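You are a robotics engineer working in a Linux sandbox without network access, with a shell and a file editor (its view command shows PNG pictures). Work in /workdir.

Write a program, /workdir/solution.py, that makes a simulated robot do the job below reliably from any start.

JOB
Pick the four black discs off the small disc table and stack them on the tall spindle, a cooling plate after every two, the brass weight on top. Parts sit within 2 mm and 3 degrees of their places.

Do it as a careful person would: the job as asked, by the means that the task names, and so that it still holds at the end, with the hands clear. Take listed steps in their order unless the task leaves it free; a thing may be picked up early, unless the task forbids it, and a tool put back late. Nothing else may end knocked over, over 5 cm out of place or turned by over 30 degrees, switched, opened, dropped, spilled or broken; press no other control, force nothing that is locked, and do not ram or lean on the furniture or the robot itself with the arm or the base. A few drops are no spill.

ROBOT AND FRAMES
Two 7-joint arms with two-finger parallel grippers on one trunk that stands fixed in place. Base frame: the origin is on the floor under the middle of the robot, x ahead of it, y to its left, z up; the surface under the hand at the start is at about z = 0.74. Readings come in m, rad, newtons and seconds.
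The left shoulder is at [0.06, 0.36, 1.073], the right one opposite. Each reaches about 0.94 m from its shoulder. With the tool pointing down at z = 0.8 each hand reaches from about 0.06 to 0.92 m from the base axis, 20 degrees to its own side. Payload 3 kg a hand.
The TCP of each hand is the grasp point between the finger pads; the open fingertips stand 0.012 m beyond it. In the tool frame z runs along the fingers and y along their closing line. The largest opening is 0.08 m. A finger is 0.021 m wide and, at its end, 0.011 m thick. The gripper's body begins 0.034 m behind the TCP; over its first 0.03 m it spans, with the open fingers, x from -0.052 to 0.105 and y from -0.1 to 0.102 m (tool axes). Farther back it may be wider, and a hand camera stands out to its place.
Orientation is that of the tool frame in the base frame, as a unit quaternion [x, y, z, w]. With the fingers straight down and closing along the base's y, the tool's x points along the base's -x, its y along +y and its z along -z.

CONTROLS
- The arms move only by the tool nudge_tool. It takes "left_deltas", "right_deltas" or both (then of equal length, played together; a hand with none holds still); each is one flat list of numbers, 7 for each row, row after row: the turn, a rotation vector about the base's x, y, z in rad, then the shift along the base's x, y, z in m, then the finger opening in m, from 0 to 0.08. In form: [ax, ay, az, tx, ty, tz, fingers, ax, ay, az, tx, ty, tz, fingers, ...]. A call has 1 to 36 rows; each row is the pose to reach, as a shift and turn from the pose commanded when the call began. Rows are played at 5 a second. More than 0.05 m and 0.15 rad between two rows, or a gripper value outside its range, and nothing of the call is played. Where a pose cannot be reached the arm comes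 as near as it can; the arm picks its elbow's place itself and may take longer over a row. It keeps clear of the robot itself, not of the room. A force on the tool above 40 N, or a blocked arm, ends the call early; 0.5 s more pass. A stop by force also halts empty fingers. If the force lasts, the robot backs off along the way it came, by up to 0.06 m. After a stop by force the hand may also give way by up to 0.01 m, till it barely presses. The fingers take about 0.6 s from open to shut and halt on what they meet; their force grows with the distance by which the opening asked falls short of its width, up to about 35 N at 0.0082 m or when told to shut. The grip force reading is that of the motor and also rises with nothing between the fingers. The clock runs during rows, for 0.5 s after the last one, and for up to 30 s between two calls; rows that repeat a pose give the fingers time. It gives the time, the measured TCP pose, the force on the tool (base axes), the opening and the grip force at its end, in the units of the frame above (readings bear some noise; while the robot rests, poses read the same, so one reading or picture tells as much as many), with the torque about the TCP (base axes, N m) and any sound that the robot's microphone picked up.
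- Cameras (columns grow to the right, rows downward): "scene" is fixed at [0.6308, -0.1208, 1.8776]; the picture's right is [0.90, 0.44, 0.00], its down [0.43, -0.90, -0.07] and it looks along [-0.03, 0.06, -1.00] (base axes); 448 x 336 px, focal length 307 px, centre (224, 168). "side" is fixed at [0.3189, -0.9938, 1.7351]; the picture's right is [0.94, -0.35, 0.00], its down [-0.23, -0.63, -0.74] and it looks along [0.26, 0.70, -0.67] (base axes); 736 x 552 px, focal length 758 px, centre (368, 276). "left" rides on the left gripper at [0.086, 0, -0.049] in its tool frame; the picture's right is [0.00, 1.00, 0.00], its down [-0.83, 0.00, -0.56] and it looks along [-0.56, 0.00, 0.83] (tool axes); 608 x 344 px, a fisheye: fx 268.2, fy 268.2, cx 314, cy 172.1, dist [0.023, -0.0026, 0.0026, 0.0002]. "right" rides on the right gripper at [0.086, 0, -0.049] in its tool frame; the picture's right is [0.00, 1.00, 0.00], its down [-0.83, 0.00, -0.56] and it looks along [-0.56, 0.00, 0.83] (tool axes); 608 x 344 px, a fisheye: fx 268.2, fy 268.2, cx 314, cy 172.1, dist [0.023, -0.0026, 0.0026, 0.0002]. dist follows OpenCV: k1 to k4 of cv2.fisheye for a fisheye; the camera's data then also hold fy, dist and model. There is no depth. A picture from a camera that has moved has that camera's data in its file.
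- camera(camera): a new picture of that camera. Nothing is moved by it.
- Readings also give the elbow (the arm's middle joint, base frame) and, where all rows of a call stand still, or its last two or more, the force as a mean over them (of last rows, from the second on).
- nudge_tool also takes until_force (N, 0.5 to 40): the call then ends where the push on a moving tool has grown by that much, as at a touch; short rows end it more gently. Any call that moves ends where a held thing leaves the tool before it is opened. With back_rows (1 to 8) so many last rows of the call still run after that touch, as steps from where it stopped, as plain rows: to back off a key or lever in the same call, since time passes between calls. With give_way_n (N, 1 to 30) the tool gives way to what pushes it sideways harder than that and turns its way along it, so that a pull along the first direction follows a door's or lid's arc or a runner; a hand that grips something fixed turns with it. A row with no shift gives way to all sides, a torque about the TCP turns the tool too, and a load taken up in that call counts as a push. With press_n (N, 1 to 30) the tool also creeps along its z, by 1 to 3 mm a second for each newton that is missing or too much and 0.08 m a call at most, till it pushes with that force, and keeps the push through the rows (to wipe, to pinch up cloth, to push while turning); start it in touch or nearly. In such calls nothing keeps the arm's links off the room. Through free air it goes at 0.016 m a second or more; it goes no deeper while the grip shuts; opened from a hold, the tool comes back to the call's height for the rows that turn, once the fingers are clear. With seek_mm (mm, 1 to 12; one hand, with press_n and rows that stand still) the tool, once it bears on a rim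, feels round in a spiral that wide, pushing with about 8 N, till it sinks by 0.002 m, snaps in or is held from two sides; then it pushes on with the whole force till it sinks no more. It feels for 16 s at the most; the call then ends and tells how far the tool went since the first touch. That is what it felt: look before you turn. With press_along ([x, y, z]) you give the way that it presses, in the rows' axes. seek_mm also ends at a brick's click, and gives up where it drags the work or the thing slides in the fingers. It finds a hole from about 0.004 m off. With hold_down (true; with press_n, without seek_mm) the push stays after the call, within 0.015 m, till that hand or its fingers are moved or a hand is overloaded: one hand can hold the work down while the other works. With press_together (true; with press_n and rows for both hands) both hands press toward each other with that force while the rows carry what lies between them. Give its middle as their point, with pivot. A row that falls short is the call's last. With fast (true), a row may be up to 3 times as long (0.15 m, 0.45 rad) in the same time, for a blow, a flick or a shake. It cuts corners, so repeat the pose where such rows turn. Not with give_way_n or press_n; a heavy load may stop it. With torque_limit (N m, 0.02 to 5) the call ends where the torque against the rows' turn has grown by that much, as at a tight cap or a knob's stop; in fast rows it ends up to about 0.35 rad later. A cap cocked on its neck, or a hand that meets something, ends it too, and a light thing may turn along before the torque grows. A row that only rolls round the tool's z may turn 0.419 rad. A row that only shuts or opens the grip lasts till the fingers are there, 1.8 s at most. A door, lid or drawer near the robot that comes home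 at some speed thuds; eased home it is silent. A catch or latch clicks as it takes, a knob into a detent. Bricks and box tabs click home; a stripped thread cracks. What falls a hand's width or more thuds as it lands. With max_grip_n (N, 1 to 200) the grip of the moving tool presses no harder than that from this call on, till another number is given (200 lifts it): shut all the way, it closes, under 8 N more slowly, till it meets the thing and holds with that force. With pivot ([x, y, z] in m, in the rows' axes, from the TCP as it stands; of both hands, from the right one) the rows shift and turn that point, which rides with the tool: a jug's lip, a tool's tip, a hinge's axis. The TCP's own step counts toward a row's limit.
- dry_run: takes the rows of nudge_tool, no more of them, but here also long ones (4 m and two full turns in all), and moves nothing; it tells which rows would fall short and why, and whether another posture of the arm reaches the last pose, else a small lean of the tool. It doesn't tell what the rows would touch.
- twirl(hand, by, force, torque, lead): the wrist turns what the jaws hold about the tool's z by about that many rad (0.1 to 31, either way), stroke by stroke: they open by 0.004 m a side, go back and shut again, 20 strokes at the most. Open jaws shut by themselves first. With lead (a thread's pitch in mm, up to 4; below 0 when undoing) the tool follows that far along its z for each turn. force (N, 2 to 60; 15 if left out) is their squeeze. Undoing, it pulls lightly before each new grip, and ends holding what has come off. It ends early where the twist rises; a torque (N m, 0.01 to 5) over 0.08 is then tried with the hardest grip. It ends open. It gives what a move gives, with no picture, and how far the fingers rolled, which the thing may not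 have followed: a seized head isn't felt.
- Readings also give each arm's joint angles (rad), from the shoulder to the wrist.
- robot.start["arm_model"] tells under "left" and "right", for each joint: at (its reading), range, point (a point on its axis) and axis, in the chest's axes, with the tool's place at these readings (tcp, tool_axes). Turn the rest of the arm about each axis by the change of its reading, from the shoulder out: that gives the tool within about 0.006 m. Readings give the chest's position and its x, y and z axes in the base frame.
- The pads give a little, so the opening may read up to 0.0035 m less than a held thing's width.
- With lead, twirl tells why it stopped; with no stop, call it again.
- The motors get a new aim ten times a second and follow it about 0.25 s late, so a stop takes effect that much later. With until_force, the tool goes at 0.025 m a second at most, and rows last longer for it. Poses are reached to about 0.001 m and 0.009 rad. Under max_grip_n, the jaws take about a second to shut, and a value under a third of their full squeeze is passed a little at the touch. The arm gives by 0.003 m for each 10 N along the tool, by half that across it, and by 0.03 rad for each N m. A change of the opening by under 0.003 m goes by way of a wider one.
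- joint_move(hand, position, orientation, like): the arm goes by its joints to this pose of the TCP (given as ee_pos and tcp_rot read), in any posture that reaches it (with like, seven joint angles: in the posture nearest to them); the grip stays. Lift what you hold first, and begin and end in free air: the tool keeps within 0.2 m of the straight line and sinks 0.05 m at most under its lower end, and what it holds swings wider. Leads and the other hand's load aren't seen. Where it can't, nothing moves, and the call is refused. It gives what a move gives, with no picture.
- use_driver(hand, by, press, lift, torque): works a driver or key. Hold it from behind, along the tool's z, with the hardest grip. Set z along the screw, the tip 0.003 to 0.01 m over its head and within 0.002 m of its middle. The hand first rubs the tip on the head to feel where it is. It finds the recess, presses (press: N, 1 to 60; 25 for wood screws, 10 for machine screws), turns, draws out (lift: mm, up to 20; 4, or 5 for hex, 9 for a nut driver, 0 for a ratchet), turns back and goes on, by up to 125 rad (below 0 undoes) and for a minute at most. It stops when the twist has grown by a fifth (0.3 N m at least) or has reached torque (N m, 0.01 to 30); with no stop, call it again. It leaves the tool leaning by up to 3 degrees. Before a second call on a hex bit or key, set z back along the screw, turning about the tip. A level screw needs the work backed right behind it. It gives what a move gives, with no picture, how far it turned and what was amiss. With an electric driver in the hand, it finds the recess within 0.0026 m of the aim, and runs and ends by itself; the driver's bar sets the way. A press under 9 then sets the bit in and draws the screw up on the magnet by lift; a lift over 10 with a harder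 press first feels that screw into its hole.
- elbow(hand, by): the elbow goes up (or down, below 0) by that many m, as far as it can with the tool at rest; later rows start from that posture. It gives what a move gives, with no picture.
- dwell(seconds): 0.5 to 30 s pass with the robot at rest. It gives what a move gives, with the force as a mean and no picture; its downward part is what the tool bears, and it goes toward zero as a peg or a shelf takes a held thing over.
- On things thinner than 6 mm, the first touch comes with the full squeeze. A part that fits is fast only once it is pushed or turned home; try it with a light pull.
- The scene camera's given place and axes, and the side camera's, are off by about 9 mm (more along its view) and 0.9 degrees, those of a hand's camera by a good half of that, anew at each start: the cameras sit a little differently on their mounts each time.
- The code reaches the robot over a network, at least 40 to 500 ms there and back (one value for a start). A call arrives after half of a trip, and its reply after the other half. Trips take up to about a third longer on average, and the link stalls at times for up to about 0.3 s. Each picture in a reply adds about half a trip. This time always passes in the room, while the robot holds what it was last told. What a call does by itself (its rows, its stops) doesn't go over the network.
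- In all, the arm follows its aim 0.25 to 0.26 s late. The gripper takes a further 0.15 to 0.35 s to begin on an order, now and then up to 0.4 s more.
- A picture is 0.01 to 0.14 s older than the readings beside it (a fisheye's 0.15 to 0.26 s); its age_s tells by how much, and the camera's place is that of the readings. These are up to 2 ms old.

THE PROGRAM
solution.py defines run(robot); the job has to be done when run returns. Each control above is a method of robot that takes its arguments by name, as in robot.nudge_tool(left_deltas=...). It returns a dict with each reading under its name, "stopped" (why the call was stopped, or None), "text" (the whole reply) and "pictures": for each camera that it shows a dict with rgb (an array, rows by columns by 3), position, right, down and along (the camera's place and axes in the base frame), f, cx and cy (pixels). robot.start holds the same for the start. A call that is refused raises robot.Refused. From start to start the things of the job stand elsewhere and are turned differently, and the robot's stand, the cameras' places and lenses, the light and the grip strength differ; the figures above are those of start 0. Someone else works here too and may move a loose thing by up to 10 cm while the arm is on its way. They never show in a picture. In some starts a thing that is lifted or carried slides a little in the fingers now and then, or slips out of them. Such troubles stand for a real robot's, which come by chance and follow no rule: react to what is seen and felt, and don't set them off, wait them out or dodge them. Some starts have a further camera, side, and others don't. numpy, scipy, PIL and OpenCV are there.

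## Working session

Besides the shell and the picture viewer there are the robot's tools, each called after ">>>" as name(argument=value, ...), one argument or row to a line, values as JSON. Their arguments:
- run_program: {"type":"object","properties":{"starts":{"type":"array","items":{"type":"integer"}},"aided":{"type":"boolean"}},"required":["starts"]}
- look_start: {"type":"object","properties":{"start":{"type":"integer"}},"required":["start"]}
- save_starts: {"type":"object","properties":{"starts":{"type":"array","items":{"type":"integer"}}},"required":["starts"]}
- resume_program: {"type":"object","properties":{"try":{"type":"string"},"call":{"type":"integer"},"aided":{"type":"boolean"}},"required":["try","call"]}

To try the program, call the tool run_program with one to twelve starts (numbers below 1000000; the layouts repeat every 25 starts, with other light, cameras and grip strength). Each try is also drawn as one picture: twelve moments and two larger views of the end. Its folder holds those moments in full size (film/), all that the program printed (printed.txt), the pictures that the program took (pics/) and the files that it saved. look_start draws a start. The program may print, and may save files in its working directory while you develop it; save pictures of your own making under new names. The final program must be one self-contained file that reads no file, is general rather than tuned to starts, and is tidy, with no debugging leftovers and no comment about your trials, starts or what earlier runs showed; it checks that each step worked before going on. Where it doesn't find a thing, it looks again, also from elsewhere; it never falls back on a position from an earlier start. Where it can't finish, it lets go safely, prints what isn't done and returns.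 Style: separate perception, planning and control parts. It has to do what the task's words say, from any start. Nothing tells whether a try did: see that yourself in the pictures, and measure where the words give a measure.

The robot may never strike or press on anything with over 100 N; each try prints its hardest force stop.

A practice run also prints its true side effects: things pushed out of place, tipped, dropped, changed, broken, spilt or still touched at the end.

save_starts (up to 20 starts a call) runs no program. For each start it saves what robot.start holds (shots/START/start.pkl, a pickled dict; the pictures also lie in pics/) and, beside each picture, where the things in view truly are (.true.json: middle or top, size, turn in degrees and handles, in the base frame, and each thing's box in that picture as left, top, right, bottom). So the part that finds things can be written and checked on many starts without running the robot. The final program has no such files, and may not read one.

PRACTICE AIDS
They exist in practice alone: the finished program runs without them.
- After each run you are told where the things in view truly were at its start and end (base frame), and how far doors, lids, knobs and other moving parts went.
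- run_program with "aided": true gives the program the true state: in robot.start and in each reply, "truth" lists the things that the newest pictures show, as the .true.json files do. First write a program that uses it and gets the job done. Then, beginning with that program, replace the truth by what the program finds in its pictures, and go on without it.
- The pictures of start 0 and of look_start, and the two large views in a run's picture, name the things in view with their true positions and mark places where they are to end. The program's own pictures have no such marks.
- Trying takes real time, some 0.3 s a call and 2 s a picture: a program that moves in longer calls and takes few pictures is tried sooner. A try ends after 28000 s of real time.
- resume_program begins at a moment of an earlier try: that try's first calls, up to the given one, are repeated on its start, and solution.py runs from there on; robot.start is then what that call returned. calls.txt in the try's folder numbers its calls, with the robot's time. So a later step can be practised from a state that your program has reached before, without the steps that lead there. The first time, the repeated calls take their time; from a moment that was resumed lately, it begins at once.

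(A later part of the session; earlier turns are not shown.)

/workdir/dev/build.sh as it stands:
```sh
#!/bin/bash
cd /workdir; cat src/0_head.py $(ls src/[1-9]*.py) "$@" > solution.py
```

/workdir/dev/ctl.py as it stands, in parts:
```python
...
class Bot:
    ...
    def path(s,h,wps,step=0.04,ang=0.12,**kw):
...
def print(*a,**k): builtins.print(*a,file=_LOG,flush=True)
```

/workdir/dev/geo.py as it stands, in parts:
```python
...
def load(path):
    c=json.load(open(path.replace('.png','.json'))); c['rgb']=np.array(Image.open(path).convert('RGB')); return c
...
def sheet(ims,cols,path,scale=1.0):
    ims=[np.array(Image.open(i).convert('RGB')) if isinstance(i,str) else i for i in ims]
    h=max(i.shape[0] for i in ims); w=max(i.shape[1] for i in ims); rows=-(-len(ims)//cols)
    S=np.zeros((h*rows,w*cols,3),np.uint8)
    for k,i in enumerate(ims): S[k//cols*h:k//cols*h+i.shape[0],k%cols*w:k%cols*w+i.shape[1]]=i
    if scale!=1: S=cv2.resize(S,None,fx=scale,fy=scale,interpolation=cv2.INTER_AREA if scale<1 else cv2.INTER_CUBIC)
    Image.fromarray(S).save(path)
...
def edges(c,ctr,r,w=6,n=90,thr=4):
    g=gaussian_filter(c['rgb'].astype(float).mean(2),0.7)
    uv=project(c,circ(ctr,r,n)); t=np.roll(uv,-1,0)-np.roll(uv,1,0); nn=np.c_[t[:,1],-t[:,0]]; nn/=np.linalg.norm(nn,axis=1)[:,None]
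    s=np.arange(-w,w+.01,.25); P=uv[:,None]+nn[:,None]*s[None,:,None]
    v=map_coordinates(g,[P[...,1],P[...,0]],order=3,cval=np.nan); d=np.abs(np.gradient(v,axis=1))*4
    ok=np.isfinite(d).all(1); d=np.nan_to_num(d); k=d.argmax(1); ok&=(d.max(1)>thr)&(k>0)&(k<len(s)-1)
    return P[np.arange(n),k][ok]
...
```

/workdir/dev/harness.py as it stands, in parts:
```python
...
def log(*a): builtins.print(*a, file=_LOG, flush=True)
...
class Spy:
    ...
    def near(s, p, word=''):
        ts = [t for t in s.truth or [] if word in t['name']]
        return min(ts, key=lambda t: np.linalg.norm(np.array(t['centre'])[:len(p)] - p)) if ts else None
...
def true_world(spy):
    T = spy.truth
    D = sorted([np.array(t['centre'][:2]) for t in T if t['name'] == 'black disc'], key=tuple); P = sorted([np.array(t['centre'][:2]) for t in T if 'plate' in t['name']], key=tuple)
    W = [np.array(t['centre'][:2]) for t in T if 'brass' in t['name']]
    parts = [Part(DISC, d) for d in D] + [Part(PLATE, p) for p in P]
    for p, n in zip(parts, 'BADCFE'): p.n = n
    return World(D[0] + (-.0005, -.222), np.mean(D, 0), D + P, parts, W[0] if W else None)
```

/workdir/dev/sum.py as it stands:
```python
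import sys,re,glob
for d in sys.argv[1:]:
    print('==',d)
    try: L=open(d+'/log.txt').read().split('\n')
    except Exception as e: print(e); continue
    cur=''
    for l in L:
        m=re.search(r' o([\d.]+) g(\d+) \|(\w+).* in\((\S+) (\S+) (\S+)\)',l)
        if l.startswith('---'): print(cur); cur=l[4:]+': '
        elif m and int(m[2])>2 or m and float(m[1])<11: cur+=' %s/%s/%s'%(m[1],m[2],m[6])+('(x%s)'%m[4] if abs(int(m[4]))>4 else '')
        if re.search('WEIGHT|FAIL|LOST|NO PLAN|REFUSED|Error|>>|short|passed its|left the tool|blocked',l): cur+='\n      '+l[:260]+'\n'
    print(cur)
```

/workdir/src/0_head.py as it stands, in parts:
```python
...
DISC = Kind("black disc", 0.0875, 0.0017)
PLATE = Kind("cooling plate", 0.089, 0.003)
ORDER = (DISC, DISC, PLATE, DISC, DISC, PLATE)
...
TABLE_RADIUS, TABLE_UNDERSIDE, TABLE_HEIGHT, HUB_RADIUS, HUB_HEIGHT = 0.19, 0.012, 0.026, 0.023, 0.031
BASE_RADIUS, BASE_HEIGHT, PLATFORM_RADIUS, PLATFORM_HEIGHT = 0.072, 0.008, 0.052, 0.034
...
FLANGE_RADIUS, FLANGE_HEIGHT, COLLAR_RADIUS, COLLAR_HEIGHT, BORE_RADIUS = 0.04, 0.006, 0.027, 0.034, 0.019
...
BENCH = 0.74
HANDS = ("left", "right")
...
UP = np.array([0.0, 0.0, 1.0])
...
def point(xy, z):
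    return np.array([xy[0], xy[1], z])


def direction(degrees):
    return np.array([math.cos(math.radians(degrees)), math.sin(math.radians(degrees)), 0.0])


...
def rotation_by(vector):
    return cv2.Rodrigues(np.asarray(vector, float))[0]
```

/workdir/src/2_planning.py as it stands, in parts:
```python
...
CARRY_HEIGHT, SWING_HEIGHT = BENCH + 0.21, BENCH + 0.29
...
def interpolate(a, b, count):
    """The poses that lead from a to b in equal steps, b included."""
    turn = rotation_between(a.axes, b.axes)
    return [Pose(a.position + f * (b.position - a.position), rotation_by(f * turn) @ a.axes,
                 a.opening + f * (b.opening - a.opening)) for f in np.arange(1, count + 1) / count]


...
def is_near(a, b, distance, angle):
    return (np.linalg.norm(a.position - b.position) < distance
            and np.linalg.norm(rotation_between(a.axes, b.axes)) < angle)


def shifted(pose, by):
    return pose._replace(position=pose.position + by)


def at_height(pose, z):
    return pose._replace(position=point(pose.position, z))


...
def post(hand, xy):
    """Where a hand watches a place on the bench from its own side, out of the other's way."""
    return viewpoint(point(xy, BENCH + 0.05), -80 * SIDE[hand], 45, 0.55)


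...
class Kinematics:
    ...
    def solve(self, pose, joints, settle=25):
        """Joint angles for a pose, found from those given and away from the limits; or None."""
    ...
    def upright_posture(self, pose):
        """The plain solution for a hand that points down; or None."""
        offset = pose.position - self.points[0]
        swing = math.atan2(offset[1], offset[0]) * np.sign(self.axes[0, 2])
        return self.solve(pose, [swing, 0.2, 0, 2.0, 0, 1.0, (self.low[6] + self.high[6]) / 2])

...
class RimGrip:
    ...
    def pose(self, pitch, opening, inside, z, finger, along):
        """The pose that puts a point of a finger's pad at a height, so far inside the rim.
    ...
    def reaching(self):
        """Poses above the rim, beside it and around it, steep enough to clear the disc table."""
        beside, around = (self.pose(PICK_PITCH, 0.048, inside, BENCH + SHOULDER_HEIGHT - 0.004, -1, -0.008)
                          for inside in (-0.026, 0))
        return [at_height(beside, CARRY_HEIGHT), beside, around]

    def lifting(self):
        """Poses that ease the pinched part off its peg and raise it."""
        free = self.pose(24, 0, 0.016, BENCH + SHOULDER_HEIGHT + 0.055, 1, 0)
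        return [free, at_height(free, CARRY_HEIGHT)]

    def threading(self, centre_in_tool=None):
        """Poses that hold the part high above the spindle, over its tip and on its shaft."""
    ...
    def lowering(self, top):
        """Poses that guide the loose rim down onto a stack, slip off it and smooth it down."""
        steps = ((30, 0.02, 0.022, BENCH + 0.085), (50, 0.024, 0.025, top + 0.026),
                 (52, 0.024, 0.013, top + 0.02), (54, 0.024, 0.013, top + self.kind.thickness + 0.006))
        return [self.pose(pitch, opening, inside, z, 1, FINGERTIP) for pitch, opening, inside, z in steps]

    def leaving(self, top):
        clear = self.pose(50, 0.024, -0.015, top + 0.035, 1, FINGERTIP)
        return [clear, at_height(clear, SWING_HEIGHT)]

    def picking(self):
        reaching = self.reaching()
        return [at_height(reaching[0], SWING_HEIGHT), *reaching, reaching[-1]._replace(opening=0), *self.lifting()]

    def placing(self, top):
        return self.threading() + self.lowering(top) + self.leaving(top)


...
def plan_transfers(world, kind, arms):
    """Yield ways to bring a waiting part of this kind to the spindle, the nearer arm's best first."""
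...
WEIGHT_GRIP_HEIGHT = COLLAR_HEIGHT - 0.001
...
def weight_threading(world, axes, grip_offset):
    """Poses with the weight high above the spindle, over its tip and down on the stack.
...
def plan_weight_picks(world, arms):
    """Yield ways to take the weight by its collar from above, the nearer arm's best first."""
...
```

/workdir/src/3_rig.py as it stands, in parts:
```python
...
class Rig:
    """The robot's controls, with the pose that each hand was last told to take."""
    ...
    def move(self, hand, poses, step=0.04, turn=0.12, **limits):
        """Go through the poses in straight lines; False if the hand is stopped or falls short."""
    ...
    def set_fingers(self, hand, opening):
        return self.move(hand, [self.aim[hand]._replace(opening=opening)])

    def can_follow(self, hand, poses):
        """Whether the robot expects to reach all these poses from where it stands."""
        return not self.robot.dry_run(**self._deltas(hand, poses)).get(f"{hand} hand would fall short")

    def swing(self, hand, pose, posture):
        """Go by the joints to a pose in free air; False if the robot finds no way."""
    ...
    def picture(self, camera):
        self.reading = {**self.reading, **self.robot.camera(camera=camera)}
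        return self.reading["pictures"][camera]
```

```bash
cd /workdir && cat > tmp/e9.py <<'E'
def travel(rig, hand, pose):
    if rig.aim[hand].position[2] < SWING_HEIGHT - 0.01: rig.move(hand, [at_height(rig.aim[hand], SWING_HEIGHT)])
    q = rig.arms[hand].upright_posture(pose)
    if q is None or not rig.swing(hand, pose, q): log('TRAVEL FAILED', hand, pose.position, q)
def run(robot):
    try: job(robot)
    except Exception: log(_tb.format_exc())
def job(robot):
    spy = Spy(robot); rig = Rig(spy)
    for hand in HANDS: travel(rig, hand, post(hand, np.array([0.58, -0.1])))
    spy.camera(camera='left'); T = spy.truth; spy.camera(camera='right'); T = T + spy.truth; spy.camera(camera='scene'); T = T + spy.truth
    spy.truth = list({(t['name'], tuple(t['centre'])): t for t in T}.values()); w = true_world(spy)
    def posts():
        for hand in HANDS:
            if not is_near(rig.aim[hand], post(hand, w.spindle), 0.005, 0.02): travel(rig, hand, post(hand, w.spindle))
    for i, kind in enumerate(ORDER):
        posts()
        for t in plan_transfers(w, kind, rig.arms):
            h = t.hand; pk = t.source.picking()
            if rig.swing(h, pk[0], t.posture) and rig.can_follow(h, pk[1:] + t.target.placing(w.stack_top)): break
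        else: log('NO PLAN'); return
        log('---', t.part.n, h, MODES[i])
        reach = t.source.reaching(); g = t.source
        rig.move(h, [at_height(reach[0], BENCH + 0.13)]); rig.move(h, reach[1:], until_force=8)
        mode, lim = MODES[i]
        if mode == 'static':
            for p in [1]: rig.move(h, interpolate(rig.aim[h], rig.aim[h]._replace(opening=0.028), 3))
        else:
            rig.move(h, interpolate(rig.aim[h], g.pose(mode[0], mode[1], 0.002, mode[2], -1, -0.010), 6))
        rig.move(h, [rig.aim[h]._replace(opening=0)], max_grip_n=lim)
        free, up = t.source.lifting()
        rig.move(h, [free], step=0.012, turn=0.09); w.waiting.remove(t.part)
        th = t.target.threading(); rig.move(h, [up, th[0], th[1]], step=0.03); me = rig.aim[h]
        off = me.axes.T @ (np.array(spy.near(me.position + 0.07 * me.axes[:, 2])['centre']) - me.position)
        if np.linalg.norm(off) > 0.1: log('LOST'); rig.set_fingers(h, 0.04); posts(); return
        th = t.target.threading(off)
        rig.move(h, th[1:], until_force=6)
        rig.set_fingers(h, 0.012)
        rig.move(h, t.target.lowering(w.stack_top), step=0.008, turn=0.1, until_force=12)
        rig.move(h, t.target.leaving(w.stack_top)); w.stacked.append(kind)
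    posts(); log('--- W')
    t = spy.near(np.zeros(2), 'brass'); w.weight = np.array(t['centre'][:2])
    for p in plan_weight_picks(w, rig.arms):
        h = p.hand
        if rig.swing(h, p.reaching[0], p.posture) and rig.can_follow(h, p.reaching[1:] + p.lifting): break
    else: log('NO PLAN'); return
    rig.move(h, p.reaching[1:2])
    rig.move(h, p.reaching[2:], until_force=6, max_grip_n=200); rig.set_fingers(h, 0)
    if spy.last[h + '_opening'] < 0.04: return
    rig.move(h, p.lifting[:2], until_force=15)
    if not rig.move(h, p.lifting[2:], step=0.02): return
    for err in ((0.004, 0, 0), (0, -0.004, 0), (-0.005, 0.004, 0)):
        th = weight_threading(w, p.reaching[0].axes, WEIGHT_GRIP_HEIGHT * UP + err)
        if not rig.move(h, th[:2] if err[0] == 0.004 else th[1:2], step=0.03): return
        rig.move(h, [shifted(th[2], 0.004 * UP)], step=0.004, give_way_n=2)
        rig.aim[h] = rig.pose(h)._replace(opening=0)
        if err[0] != -0.005: rig.move(h, [at_height(rig.aim[h], th[1].position[2])], step=0.01)
    rig.move(h, [shifted(rig.aim[h], -0.012 * UP)], until_force=5)
    rig.set_fingers(h, 0.075); rig.move(h, [at_height(rig.aim[h], SWING_HEIGHT)])
MODES = [('static', 22), ((36, 0.018, 0.836), 200), ((36, 0.018, 0.836), 200), ((32, 0.014, 0.844), 200), ('static', 22), ('static', 22)]
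E
dev/build.sh dev/harness.py tmp/e9.py
```

```text
(no output)
```

>>> run_program(
  starts=[11,12,13],
  aided=true,
)

```text
start 11: the program ran to its end; ended at 177 s after 83 calls; force stops 0; side effects: none; picture: runs/021_start11/film.png
truly, at the start (base frame, m): black disc middle [0.579, 0.284, 0.813], turned -90.0 degrees; black disc middle [0.579, 0.077, 0.813], turned -90.0 degrees; small cooling plate middle [0.786, -0.13, 0.813], turned -90.0 degrees; black disc middle [0.786, 0.284, 0.813], turned -90.0 degrees; black disc middle [0.786, 0.077, 0.813], turned -90.0 degrees; small cooling plate middle [0.786, -0.34, 0.813], turned -90.0 degrees; brass ring weight middle [0.687, -0.349, 0.757], turned 51.0 degrees
truly, at the end (base frame, m): black disc middle [0.578, -0.145, 0.776], turned -128.0 degrees; black disc middle [0.578, -0.144, 0.775], turned -108.0 degrees; small cooling plate middle [0.578, -0.145, 0.778], turned -85.0 degrees; black disc middle [0.578, -0.145, 0.782], turned -129.0 degrees; black disc middle [0.578, -0.145, 0.781], turned -113.0 degrees; small cooling plate middle [0.842, -0.268, 0.782], turned -84.0 degrees; brass ring weight middle [0.687, -0.349, 0.757], turned 51.0 degrees

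start 12: the program ran to its end; ended at 249 s after 103 calls; force stops 0; side effects: none; picture: runs/021_start12/film.png
truly, at the start (base frame, m): black disc middle [0.629, 0.384, 0.813], turned -90.0 degrees; black disc middle [0.629, 0.177, 0.813], turned -90.0 degrees; small cooling plate middle [0.836, -0.03, 0.813], turned -90.0 degrees; black disc middle [0.836, 0.384, 0.813], turned -90.0 degrees; black disc middle [0.836, 0.177, 0.813], turned -90.0 degrees; small cooling plate middle [0.836, -0.24, 0.813], turned -90.0 degrees; brass ring weight middle [0.646, -0.328, 0.757], turned 86.0 degrees
truly, at the end (base frame, m): black disc middle [0.628, -0.045, 0.776], turned -127.0 degrees; black disc middle [0.628, -0.045, 0.775], turned -105.0 degrees; small cooling plate middle [0.628, -0.045, 0.784], turned -76.0 degrees; black disc middle [0.628, -0.045, 0.782], turned -98.0 degrees; black disc middle [0.628, -0.045, 0.781], turned -112.0 degrees; small cooling plate middle [0.628, -0.045, 0.778], turned -82.0 degrees; brass ring weight middle [0.627, -0.045, 0.803], turned 81.0 degrees

start 13: the program ran to its end; ended at 186 s after 83 calls; force stops 0; side effects: none; picture: runs/021_start13/film.png
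truly, at the start (base frame, m): black disc middle [0.529, 0.334, 0.813], turned -90.0 degrees; black disc middle [0.529, 0.127, 0.813], turned -90.0 degrees; small cooling plate middle [0.736, -0.08, 0.813], turned -90.0 degrees; black disc middle [0.736, 0.334, 0.813], turned -90.0 degrees; black disc middle [0.736, 0.127, 0.813], turned -90.0 degrees; small cooling plate middle [0.736, -0.29, 0.813], turned -90.0 degrees; brass ring weight middle [0.663, -0.186, 0.757], turned 155.0 degrees; leaflet middle [0.979, 0.025, 0.873], turned -90.0 degrees
truly, at the end (base frame, m): black disc middle [0.528, -0.095, 0.776], turned -137.0 degrees; black disc middle [0.528, -0.095, 0.775], turned -109.0 degrees; small cooling plate middle [0.624, -0.028, 0.778], turned -36.0 degrees; black disc middle [0.528, -0.095, 0.782], turned -148.0 degrees; black disc middle [0.528, -0.095, 0.781], turned -114.0 degrees; small cooling plate middle [0.528, -0.095, 0.778], turned -64.0 degrees; brass ring weight middle [0.663, -0.186, 0.757], turned 155.0 degrees
```

```bash
cd /workdir && python3 dev/sum.py $(ls -dt runs/*|head -3) | cut -c1-200; for d in $(ls -dt runs/*|head -3); do sed -n '/^--- W/,$p' $d/log.txt | tail -n +8 | cut -c1-330| sed 's/|.*in(.*)//'; done
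```

```text
== runs/021_start12

B left ('static', 22):  29.2/8/45 27.2/20/47 10.9/14/69
      14 ln t25 (0.578 0.136 0.837) p42 F(0 0 3) o10.9 g14 |black (0.638 0.184 0.819) t11 in(0 38 69) STOP stopped in row 4 (left hand): the held thing left the tool; the commanded pose is now the mea
 0.7/22/86 0.7/23/85
A left ((36, 0.018, 0.836), 200):  6.0/38/76 0.4/38/82 0.4/37/81 0.4/38/82
F right ((36, 0.018, 0.836), 200):  8.8/38/78 2.9/38/83 2.9/38/84 2.9/38/84
D left ((32, 0.014, 0.844), 200):  3.4/38/86 0.6/38/87 0.6/38/87 0.6/38/86
C left ('static', 22):  27.0/6/47 25.2/20/47 10.2/17/71
      66 ln t154 (0.796 0.438 0.837) p41 F(-1 -0 5) o10.2 g17 |black (0.842 0.376 0.818) t12 in(-1 -37 71) STOP stopped in row 4 (left hand): the held thing left the tool; the commanded pose is now th
 0.6/37/80 0.6/36/82
E right ('static', 22):  29.5/11/48 27.5/20/49 2.9/20/82 2.9/20/83 2.9/20/82
W:  53.6/38/18 53.6/38/18 53.6/38/17 53.6/38/19 53.2/37/50 53.2/37/17 53.2/37/17 53.2/37/47 53.2/37/17 53.2/37/17 53.0/36/49 52.9/36/48
== runs/021_start13

B left ('static', 22):  29.3/4/44 26.7/20/47 11.6/18/68
      14 ln t23 (0.472 0.096 0.835) p41 F(1 1 6) o11.6 g18 |black (0.540 0.132 0.819) t10 in(-2 39 68) STOP stopped in row 4 (left hand): the held thing left the tool; the commanded pose is now the me
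 1.0/32/86 1.0/34/86
A left ((36, 0.018, 0.836), 200):  6.1/34/77 0.7/34/81 0.7/34/82 0.7/34/83
F right ((36, 0.018, 0.836), 200):  8.5/34/78 2.7/34/84 2.7/34/84 2.7/34/84
D left ((32, 0.014, 0.844), 200):  2.9/34/85 0.3/34/87 0.3/33/87 0.3/34/88
C left ('static', 22):  30.0/8/44 27.6/17/46 1.5/20/72 1.5/20/73 1.5/20/74
E right ('static', 22):  30.9/12/46 29.5/20/47 12.8/22/71
      79 rn t178 (0.686 -0.039 0.839) p41 F(0 -1 7) o12.8 g22 |small (0.746 -0.088 0.819) t13 in(0 36 71) STOP stopped in row 4 (right hand): the held thing left the tool; the commanded pose is now th

      80 rn t180 (0.543 -0.053 0.946) p16 F(-1 0 -1) o0.0 g27 STOP stopped in row 11 (right hand): the held thing left the tool; the commanded pose is now the measured one

      LOST

== runs/021_start11

B left ('static', 22):  29.1/5/45 26.3/21/50 10.9/22/69
      14 ln t22 (0.521 0.047 0.839) p40 F(2 2 4) o10.9 g22 |black (0.586 0.080 0.819) t15 in(-1 31 69) STOP stopped in row 4 (left hand): the held thing left the tool; the commanded pose is now the me
 1.2/17/80 1.2/17/79
A left ((36, 0.018, 0.836), 200):  7.2/25/76 1.2/25/82 0.8/25/88 0.8/25/88
E right ((36, 0.018, 0.836), 200):  9.1/25/78 2.9/25/83 2.9/25/86 2.9/25/84
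D left ((32, 0.014, 0.844), 200):  3.0/25/83 0.6/26/86 0.6/25/86 0.6/25/87
C left ('static', 22):  29.9/5/45 25.0/22/49 1.2/22/72 1.2/22/73 1.2/22/73
F right ('static', 22):  30.3/6/46 27.6/21/49 12.8/21/68
      79 rn t170 (0.749 -0.395 0.836) p40 F(0 -0 7) o12.8 g21 |small (0.790 -0.333 0.819) t13 in(-1 35 68) STOP stopped in row 4 (right hand): the held thing left the tool; the commanded pose is now t

      80 rn t172 (0.748 -0.400 0.901) p32 F(1 -1 0) o0.0 g13 STOP stopped in row 4 (right hand): the held thing left the tool; the commanded pose is now the measured one

      LOST

92 rn t222 (0.644 -0.329 0.949) p90 F(1 -0 -5) o53.6 g38 
93 rn t225 (0.633 -0.046 0.895) p90 F(0 -0 -4) o53.6 g38 
94 rn t229 (0.627 -0.048 0.825) p90 F(4 4 -4) o53.2 g37 
95 rn t231 (0.624 -0.045 0.892) p90 F(-0 -0 -4) o53.2 g37 
96 rn t232 (0.625 -0.048 0.893) p90 F(-0 -0 -5) o53.2 g37 
97 rn t237 (0.628 -0.045 0.822) p90 F(0 1 -4) o53.2 g37 
98 rn t239 (0.630 -0.044 0.893) p90 F(-0 0 -5) o53.2 g37 
99 rn t240 (0.624 -0.040 0.893) p90 F(-0 1 -4) o53.2 g37 
100 rn t244 (0.626 -0.044 0.824) p90 F(4 1 -5) o53.0 g36 
101 rn t245 (0.626 -0.046 0.823) p90 F(0 1 -4) o52.9 g36 : the force on the tool changed by as much as was asked; the commanded pose now l
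102 rn t247 (0.626 -0.046 0.823) p90 F(0 0 -0) o75.1 g0 
103 rn t249 (0.624 -0.044 1.031) p90 F(1 -1 -0) o75.1 g0
```

```bash
cd /workdir && python3 - <<'E'
import pickle,sys
sys.path.insert(0,'dev'); from geo import *
S=pickle.load(open('runs/019_start8/snaps.pkl','rb'))
print([s[0]+s[1][0] for s in S]); print({k:v for k,v in S[0][2].items() if k!='rgb'})
sheet([s[2]['rgb'] for s in S[:8]],2,'tmp/s.png')
E
```

```text
['surveyl', 'surveyl', 'surveyl', 'surveyl', 'surveyr', 'surveyr', 'surveyr', 'surveyr', 'post0l', 'post0r', 'held0r', 'post1l', 'post1r', 'held1r', 'post2l', 'post2r', 'held2l', 'post3l', 'post3r', 'held3r', 'post4l', 'post4r', 'held4r', 'post5l', 'post5r', 'held5l', 'post6l', 'post6r', 'wabover', 'waroundr', 'wheldr', 'wheldl', 'post7l', 'post7r']
{'position': array([0.5291, 0.1997, 1.2026]), 'right': array([-1.6e-03,  1.0e+00, -7.0e-04]), 'down': array([0.9386, 0.0018, 0.3451]), 'along': array([ 3.451e-01, -1.000e-04, -9.386e-01]), 'f': 268.2, 'cx': 314.0, 'cy': 172.1, 'fy': 268.2, 'dist': array([ 0.023 , -0.0026,  0.0026,  0.0002]), 'model': 'fisheye', 'age_s': 0.19}
```

View /workdir/tmp/s.png

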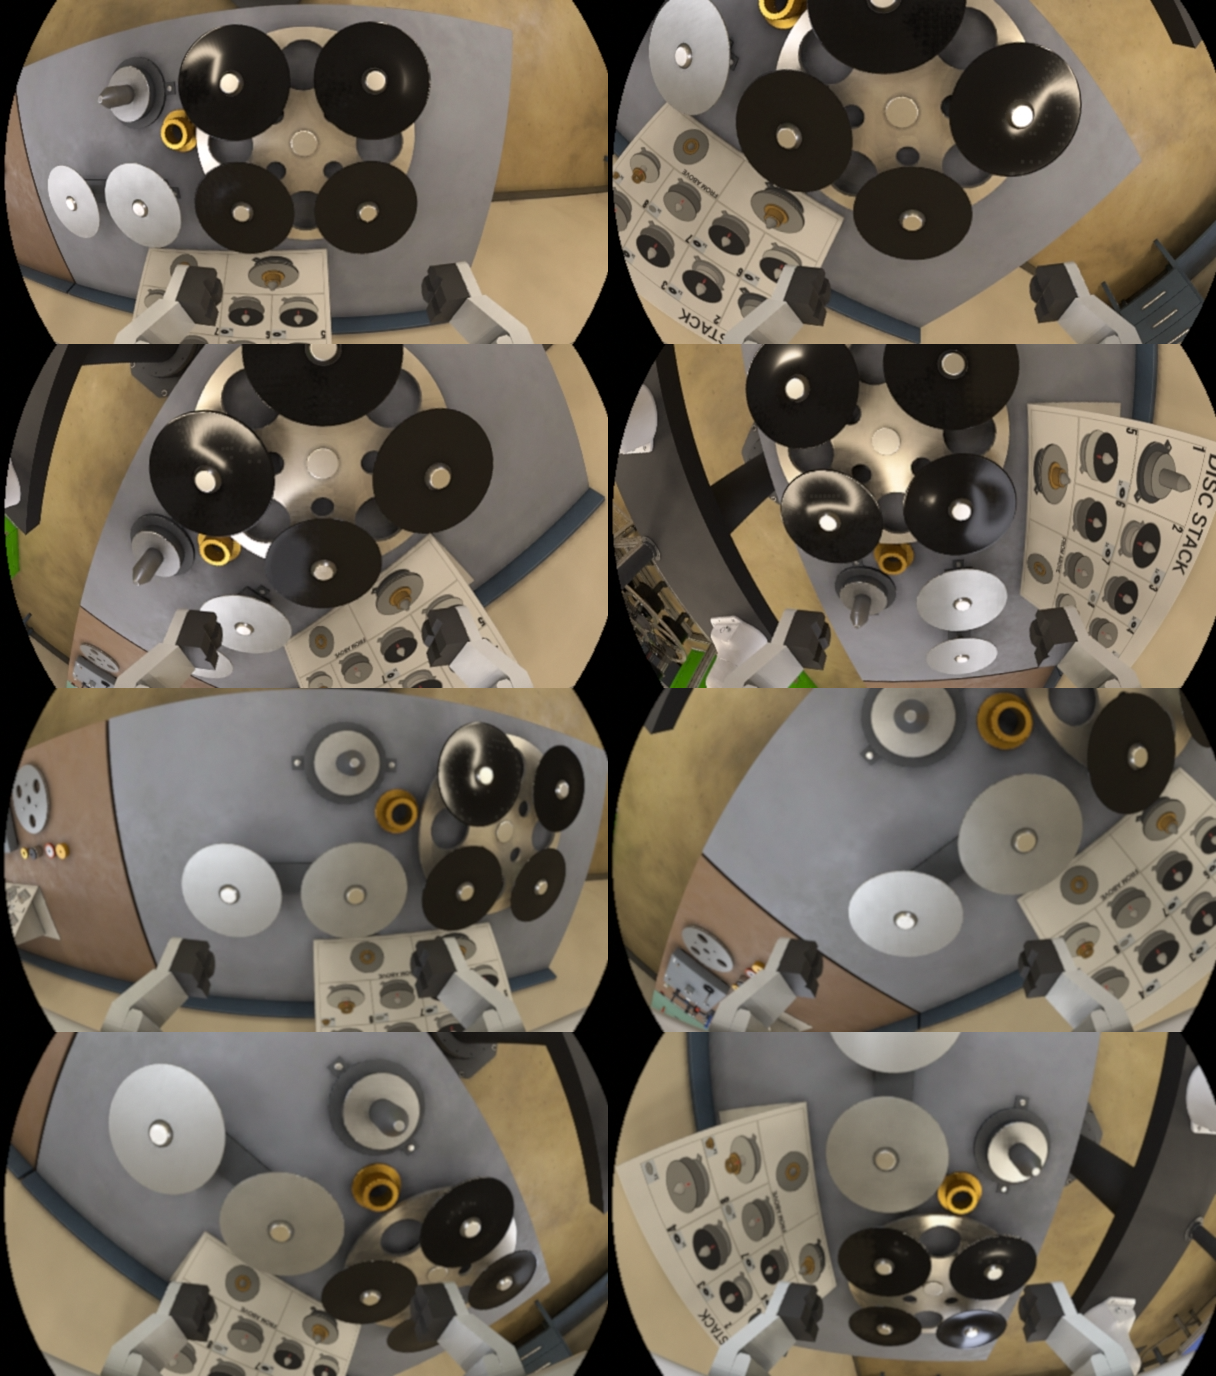

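```bash
cd /workdir && python3 - <<'E'
import pickle,sys
sys.path.insert(0,'dev'); from geo import *
S=pickle.load(open('runs/019_start8/snaps.pkl','rb')); D={s[0]+s[1][0]:s[2]['rgb'] for s in S}
sheet([D[k] for k in ('post2l','post2r','held3r','held5l','wabover','wheldr')],2,'tmp/s.png')
E
```

```text
(no output)
```

View /workdir/tmp/s.png

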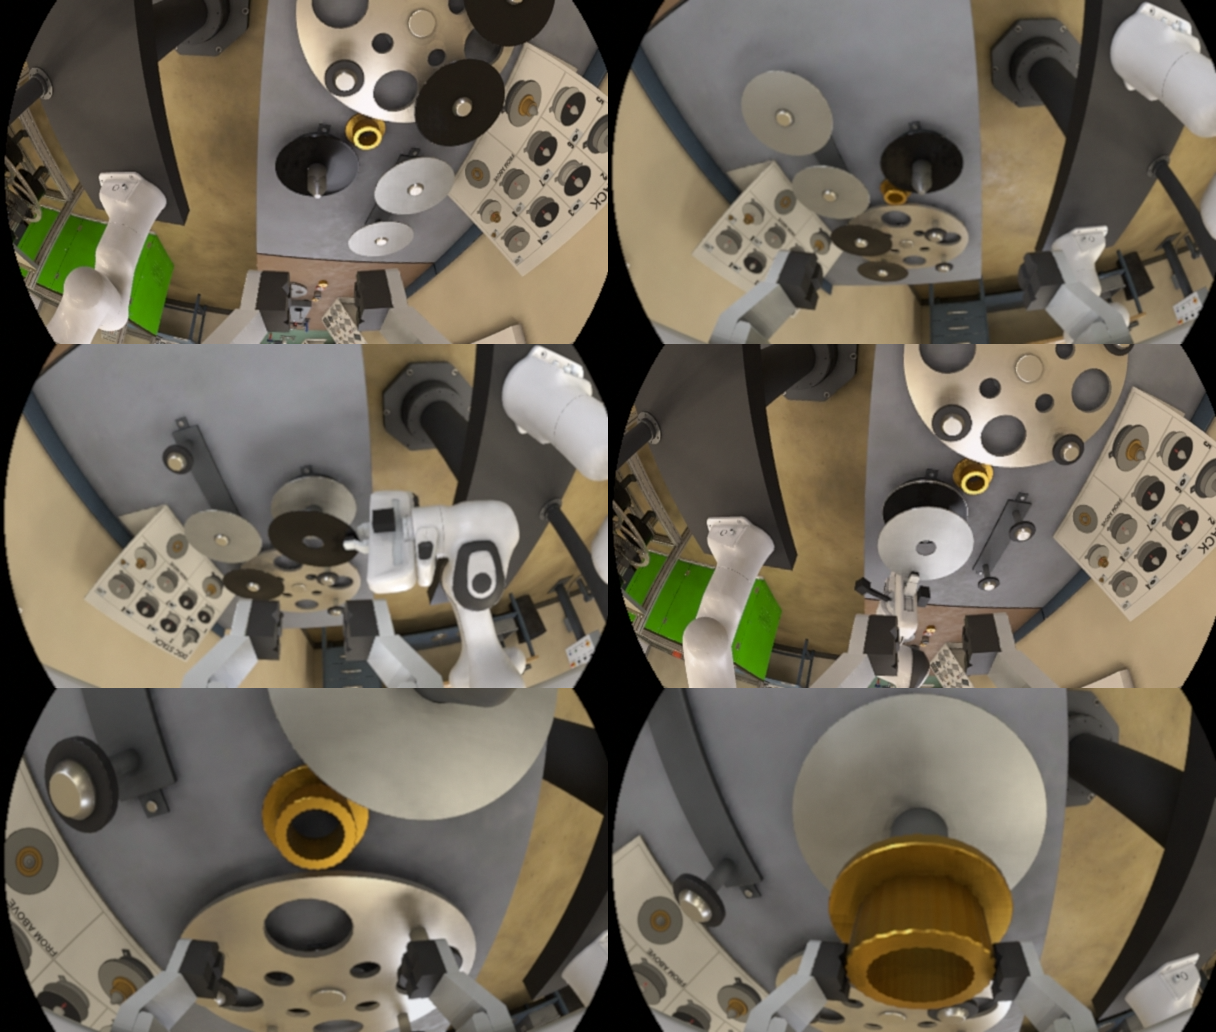

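```bash
cd /workdir && cat > src/1_perception.py <<'E'
# ----------------------------------------------------------------------------
# Perception
# ----------------------------------------------------------------------------

# Standard deviations of a shift (m) and a turn (rad), axis by axis.
READING_SLACK = np.repeat([0.001, 0.006], 3)
MOUNT_SLACK = np.repeat([0.004, 0.01], 3)
FIXED = np.zeros(6)
SLIDING = np.array([0.02, 0.02, 0, 0, 0, 0])
EDGE_CONTRAST = 5.0
RING = np.array([direction(angle) for angle in range(0, 360, 5)])

# The circular edges of each thing, as (radius, bottom, top) above its foot.
SPINDLE_RIMS = ((BASE_RADIUS, 0, BASE_HEIGHT), (PLATFORM_RADIUS, PLATFORM_HEIGHT, PLATFORM_HEIGHT))
TABLE_RIMS = ((TABLE_RADIUS, TABLE_HEIGHT, TABLE_HEIGHT),)
WEIGHT_RIMS = ((FLANGE_RADIUS, 0, FLANGE_HEIGHT), (COLLAR_RADIUS, COLLAR_HEIGHT, COLLAR_HEIGHT),
               (BORE_RADIUS, COLLAR_HEIGHT, COLLAR_HEIGHT))


@dataclass(eq=False)
class Body:
    """A round thing to be matched with pictures, and how far off its pose may be."""
    rims: tuple
    foot: np.ndarray
    slack: np.ndarray
    axes: np.ndarray = field(default_factory=lambda: np.eye(3))

    def outline(self, eye):
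        """Points of the rims as they stand out from there, and the outward direction at each."""
        outward, axis = RING @ self.axes.T, self.axes[:, 2]
        points = []
        for radius, bottom, top in self.rims:
            ring = self.foot + radius * outward
            near = ((eye - ring) * outward).sum(axis=1) > 0
            points.append(ring + np.outer(np.where(near, bottom, top), axis))
        return np.vstack(points), np.tile(outward, (len(self.rims), 1))

    def correct(self, change):
        self.foot, self.axes = self.foot + change[:3], rotation_by(change[3:]) @ self.axes


def flat_body(kind, foot, slack):
    return Body(((kind.radius, 0, kind.thickness),), foot, slack)


class View:
    """A hand camera's picture, with the lens and the pose that it was taken with."""

    def __init__(self, camera, picture, mount):
        self.camera = camera
        self.image = cv2.GaussianBlur(picture["rgb"].astype(np.float32), (0, 0), 0.7)
        self.focal = np.array([picture["f"], picture["fy"]])
        self.centre = np.array([picture["cx"], picture["cy"]])
        self.distortion = np.r_[picture["dist"][::-1], 1]
        self.position = np.array(picture["position"])
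        self.axes = np.column_stack([picture["right"], picture["down"], picture["along"]])
        self.correct(mount)

    def correct(self, change):
        self.position, self.axes = self.position + self.axes @ change[:3], self.axes @ rotation_by(change[3:])

    def project(self, points):
        local = (points - self.position) @ self.axes
        off_axis = np.maximum(np.linalg.norm(local[..., :2], axis=-1, keepdims=True), 1e-9)
        angle = np.arctan2(off_axis, local[..., 2:])
        bent = angle * np.polyval(self.distortion, np.minimum(angle, 1.5) ** 2)
        return self.centre + self.focal * local[..., :2] / off_axis * bent

    def shows(self, pixels):
        """Which pixels lie inside both the picture and the lens's circle."""
        inside = ((pixels > 3) & (pixels < np.array(self.image.shape[1::-1]) - 4)).all(axis=-1)
        return inside & (np.linalg.norm((pixels - self.centre) / self.focal, axis=-1) < 1.08)

    def colours(self, pixels):
        """The colours at an array of pixels, rows by columns by 2."""
        return cv2.remap(self.image, pixels.astype(np.float32), None, cv2.INTER_CUBIC,
                         borderMode=cv2.BORDER_REPLICATE)

    def match(self, body, reach):
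        """Look for an edge within so many pixels of each point of a body's outline.

        Gives the points, how their pixels move across the edge as they shift,
        the distance to the edge, and how much to trust it.
        """
        points, outward = body.outline(self.position)
        pixels = self.project(points)
        slopes = (self.project(points[:, None] + 1e-4 * np.eye(3)) - pixels[:, None]) / 1e-4
        along = np.einsum("ni,nij->nj", np.cross(body.axes[:, 2], outward), slopes)
        across = along[:, ::-1] * (1, -1) / np.linalg.norm(along, axis=1, keepdims=True)
        steps = np.arange(-reach - 0.75, reach + 0.8, 0.25)
        colours = self.colours(pixels[:, None] + steps[:, None] * across[:, None])
        contrast = np.linalg.norm(colours[:, 4:] - colours[:, :-4], axis=2)
        peak = (contrast[:, 1:-1] >= contrast[:, 2:]) & (contrast[:, 1:-1] > contrast[:, :-2])
        contrast, steps = contrast[:, 1:-1] * peak, steps[3:-3]
        best = (np.sqrt(contrast) * np.exp(-(steps / reach) ** 2)).argmax(axis=1)
        strength = contrast[np.arange(len(best)), best] ** 2
        trust = strength / (strength + EDGE_CONTRAST ** 2) * self.shows(pixels)
        return points, np.einsum("nij,nj->ni", slopes, across), steps[best], trust

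    def support(self, body):
        """The share of a body's outline that an edge in the picture follows."""
        _, _, miss, trust = self.match(body, 3)
        return np.mean((np.abs(miss) <= 1) & (trust > 0.6))


def adjust(views, bodies, reaches, mount_slack=FIXED):
    """Move the bodies and the views until the outlines lie on the pictures' edges.

    Gives the correction that all views of a camera share.
    """
    slack = np.concatenate([body.slack for body in bodies] + [READING_SLACK] * len(views)
                           + [mount_slack] * len(HANDS))
    blocks = np.arange(len(slack)).reshape(-1, 6)
    of_body, of_view = dict(zip(bodies, blocks)), dict(zip(views, blocks[len(bodies):]))
    of_camera = dict(zip(HANDS, blocks[-len(HANDS):]))
    total = np.zeros(len(slack))
    for reach in reaches:
        normal, pull = np.eye(len(slack)), -total
        for view, body in itertools.product(views, bodies):
            points, slope, miss, trust = view.match(body, reach)
            by_view = -np.hstack([slope @ view.axes, np.cross(points - view.position, slope) @ view.axes])
            columns = np.r_[of_body[body], of_view[view], of_camera[view.camera]]
            jacobian = np.hstack([slope, np.cross(points - body.foot, slope), by_view, by_view]) * slack[columns]
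            weight = trust / (1 + (3 * miss / reach) ** 2) ** 2 / (0.4 * reach) ** 2
            normal[np.ix_(columns, columns)] += jacobian.T @ (weight[:, None] * jacobian)
            pull[columns] += jacobian.T @ (weight * miss)
        step = np.linalg.solve(normal, pull)
        total += step
        for body in bodies:
            body.correct((step * slack)[of_body[body]])
        for view in views:
            view.correct((step * slack)[of_view[view]] + (step * slack)[of_camera[view.camera]])
    return {camera: (total * slack)[columns] for camera, columns in of_camera.items()}


class Map:
    """Scores for the places of the bench, gathered from several views."""
    CELL = 0.0025

    def __init__(self, views, low, high):
        self.views = views
        ticks = [np.arange(a, b, self.CELL) for a, b in zip(low, high)]
        self.places = np.stack(np.meshgrid(*ticks, indexing="ij"), axis=-1)

    def _from_above(self, view, height):
        pixels = view.project(np.dstack([self.places, np.full(self.places.shape[:2], BENCH + height)]))
        return view.colours(pixels), view.shows(pixels).astype(np.float32)

    def _offsets(self, radius):
        cells = math.ceil(radius / self.CELL) + 4
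        x, y = np.mgrid[-cells:cells + 1, -cells:cells + 1] * self.CELL
        return np.hypot(x, y), np.arctan2(y, x)

    def rings(self, radius, height):
        """How well the edges round each place run along a level circle."""
        distance, angle = self._offsets(radius)
        band = np.exp(-0.5 * ((distance - radius) / 0.003) ** 2)
        band /= band.sum()
        cosines, sines, seen = np.zeros((3, *self.places.shape[:2]), np.float32)
        for view in self.views:
            image, shown = self._from_above(view, height)
            by_x, by_y = np.gradient(image, axis=(0, 1))
            scale = shown / ((by_x ** 2 + by_y ** 2).sum(axis=2) + EDGE_CONTRAST ** 2)
            cosines += (by_x ** 2 - by_y ** 2).sum(axis=2) * scale
            sines += 2 * (by_x * by_y).sum(axis=2) * scale
            seen += shown
        score = cv2.filter2D(cosines, -1, band * np.cos(2 * angle)) + cv2.filter2D(sines, -1, band * np.sin(2 * angle))
        return score / np.maximum(cv2.filter2D(seen, -1, band), 0.6 * len(self.views))

    def brass(self):
        """How much yellower the weight's outline is than its surroundings, if it stood at each place."""
        distance, _ = self._offsets(0.06)
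        inside, around = distance < COLLAR_RADIUS + 0.005, (distance > 0.05) & (distance < 0.06)
        yellow = np.zeros(self.places.shape[:2], np.float32)
        for view in self.views:
            image, shown = self._from_above(view, COLLAR_HEIGHT / 2)
            yellow += shown * yellowness(image)
        return cv2.filter2D(yellow, -1, inside / inside.sum() - around / around.sum()) / len(self.views)

    def away_from(self, xy, distance):
        return np.linalg.norm(self.places - xy, axis=2) > distance

    def peaks(self, score, count, apart):
        """The best places with their scores, no two nearer to each other than given."""
        found = []
        for _ in range(count):
            best = np.unravel_index(score.argmax(), score.shape)
            found.append((self.places[best], score[best]))
            score = np.where(self.away_from(self.places[best], apart), score, -1)
        return found


def yellowness(colours):
    red, green, blue = np.moveaxis(colours, -1, 0)
    return np.clip(((np.minimum(red, 1.5 * green) - blue) / (red + 25) - 0.45) / 0.25, 0, 1)


def brightness(views, body):
    """The typical brightness of a flat part's face."""
    face = body.foot + np.array([radius * RING for radius in (0.05, 0.06, 0.07)]) @ body.axes.T
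    values = []
    for view in views:
        pixels = view.project(face)
        values.append(view.colours(pixels).mean(axis=2)[view.shows(pixels)])
    return np.median(np.concatenate(values))


E
cat > tmp/pt.py <<'E'
import sys,glob,pickle,time
exec(open('src/0_head.py').read()+open('src/1_perception.py').read())
np.set_printoptions(precision=4,suppress=True,linewidth=200)
from PIL import Image
def snaps(d): return pickle.load(open(d+'/snaps.pkl','rb'))
RUNS=[d for d in sorted(glob.glob('runs/*')) if glob.glob(d+'/snaps.pkl')]
def truth_of(S,tag='survey'):
    T={(t['name'],tuple(t['centre'])) for s in S if s[0]==tag for t in s[3]}
    g=lambda w:sorted([np.array(c) for n,c in T if w in n],key=tuple)
    return g('black'),g('plate'),g('brass')
def overlay(v,bodies,centre,half=40,k=6):
    c=v.project(centre).astype(int); im=cv2.getRectSubPix(v.image.clip(0,255).astype(np.uint8),(2*half+1,2*half+1),(float(c[0]),float(c[1])))
    im=cv2.resize(im,None,fx=k,fy=k,interpolation=cv2.INTER_CUBIC)
    for b in bodies:
        for p in (v.project(b.outline(v.position)[0])-c+half+0.5)*k-0.5: cv2.circle(im,(int(round(p[0])),int(round(p[1]))),1,(255,0,255),-1)
    return im
def sheet(ims,cols,path='tmp/s.png'):
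    h=max(i.shape[0] for i in ims); w=max(i.shape[1] for i in ims); S=np.zeros((h*-(-len(ims)//cols),w*cols,3),np.uint8)
    for k,i in enumerate(ims): S[k//cols*h:k//cols*h+i.shape[0],k%cols*w:k%cols*w+i.shape[1]]=i
    Image.fromarray(S).save(path)
E
cat > tmp/p1.py <<'E'
exec(open('tmp/pt.py').read())
for d in RUNS:
    S=snaps(d); V=[View(s[1],s[2],FIXED) for s in S if s[0]=='survey']; D,P,W=truth_of(S); t0=time.time()
    M=Map(V,(0.25,-0.75),(1.05,0.75)); pk=M.peaks(M.rings(0.088,0.074),8,0.1)
    err=[min(np.linalg.norm(p-t[:2]) for t in D+P) for p,_ in pk[:6]]
    B=[flat_body(DISC,point(p,0.812),SLIDING) for p,_ in pk[:6]]
    br=[brightness(V,b) for b in B]
    for b,k in zip(B,np.argsort(np.argsort(br))):
        if k>3: b.rims=((PLATE.radius,0,PLATE.thickness),)
    m=adjust(V,B,(12,10,8,6,4,3,2,2),MOUNT_SLACK)
    e2=np.array([min((b.foot[:2]-t[:2] for t in D+P),key=np.linalg.norm) for b in B])*1e3
    sp=M.peaks(M.rings(BASE_RADIUS,0.006)+M.rings(PLATFORM_RADIUS,PLATFORM_HEIGHT),2,0.03); w=M.peaks(M.brass(),2,0.06)
    print(d[5:],'sc',np.round([s for _,s in pk],2)[[0,5,6]],'e%.0f'%(1e3*max(err)),np.sort(br).astype(int)[[3,4]],'mean',e2.mean(0).round(1),'sd',e2.std(0).round(1),'sup %.2f'%min(np.sort([v.support(b) for v in V])[-3:].mean() for b in B),
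      'sp',np.round((sp[0][0]-D[0][:2]+(0,.222))*1e3),np.round([s for _,s in sp],2),'w',np.round((w[0][0]-W[0][:2])*1e3),np.round([s for _,s in w],2),'%.1fs'%(time.time()-t0))
E
OMP_NUM_THREADS=1 python3 tmp/p1.py
```

```text
013_start0 sc [0.5  0.39 0.18] e4 [ 30 121] mean [1.  1.8] sd [0.6 1.5] sup 0.86 sp [-1.  2.] [1.19 0.46] w [ 3. -5.] [0.51 0.07] 1.7s
019_start1 sc [0.63 0.5  0.18] e6 [ 30 120] mean [2.6 2.5] sd [1.  2.4] sup 0.94 sp [1. 1.] [1.2  0.52] w [0. 3.] [0.54 0.06] 1.7s
019_start2 sc [0.63 0.55 0.2 ] e3 [ 26 128] mean [1.2 0.5] sd [0.7 1.7] sup 0.83 sp [-1. -0.] [1.2  0.54] w [1. 2.] [0.48 0.06] 1.7s
019_start3 sc [0.47 0.35 0.18] e7 [ 25 117] mean [ 1.7 -0.8] sd [1. 2.] sup 0.97 sp [-1. -3.] [1.25 0.43] w [-3.  6.] [0.43 0.05] 1.7s
019_start4 sc [0.65 0.42 0.21] e5 [ 38 142] mean [0.8 2. ] sd [1.  2.3] sup 0.88 sp [-1.  1.] [1.25 0.47] w [5. 3.] [0.56 0.08] 1.6s
019_start7 sc [0.57 0.5  0.23] e2 [ 23 105] mean [1.  2.1] sd [0.7 1.7] sup 0.94 sp [-1. -0.] [1.17 0.41] w [2. 0.] [0.5  0.09] 1.5s
019_start8 sc [0.58 0.41 0.19] e5 [ 29 133] mean [-0.4  2.3] sd [0.8 2.3] sup 0.86 sp [-1.  1.] [1.2  0.44] w [-1. -0.] [0.51 0.05] 1.6s
020_start10 sc [0.56 0.4  0.19] e6 [ 28 143] mean [0.3 1.8] sd [1.  2.1] sup 0.92 sp [-1.  1.] [1.23 0.43] w [-0.  7.] [0.38 0.05] 1.6s
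020_start5 sc [0.35 0.24 0.16] e13 [ 34 127] mean [1.3 1. ] sd [0.9 1.7] sup 0.96 sp [-1. -0.] [1.23 0.42] w [-3.  3.] [0.37 0.11] 1.4s
020_start6 sc [0.41 0.31 0.17] e7 [ 32 107] mean [1.7 1.6] sd [0.7 1.6] sup 0.97 sp [-1. -0.] [1.16 0.49] w [-1.  1.] [0.42 0.05] 1.6s
020_start9 sc [0.59 0.45 0.21] e9 [ 28 118] mean [0.7 1.8] sd [1.2 1.9] sup 0.93 sp [-1. -0.] [1.23 0.43] w [-1.  7.] [0.41 0.05] 1.5s
```

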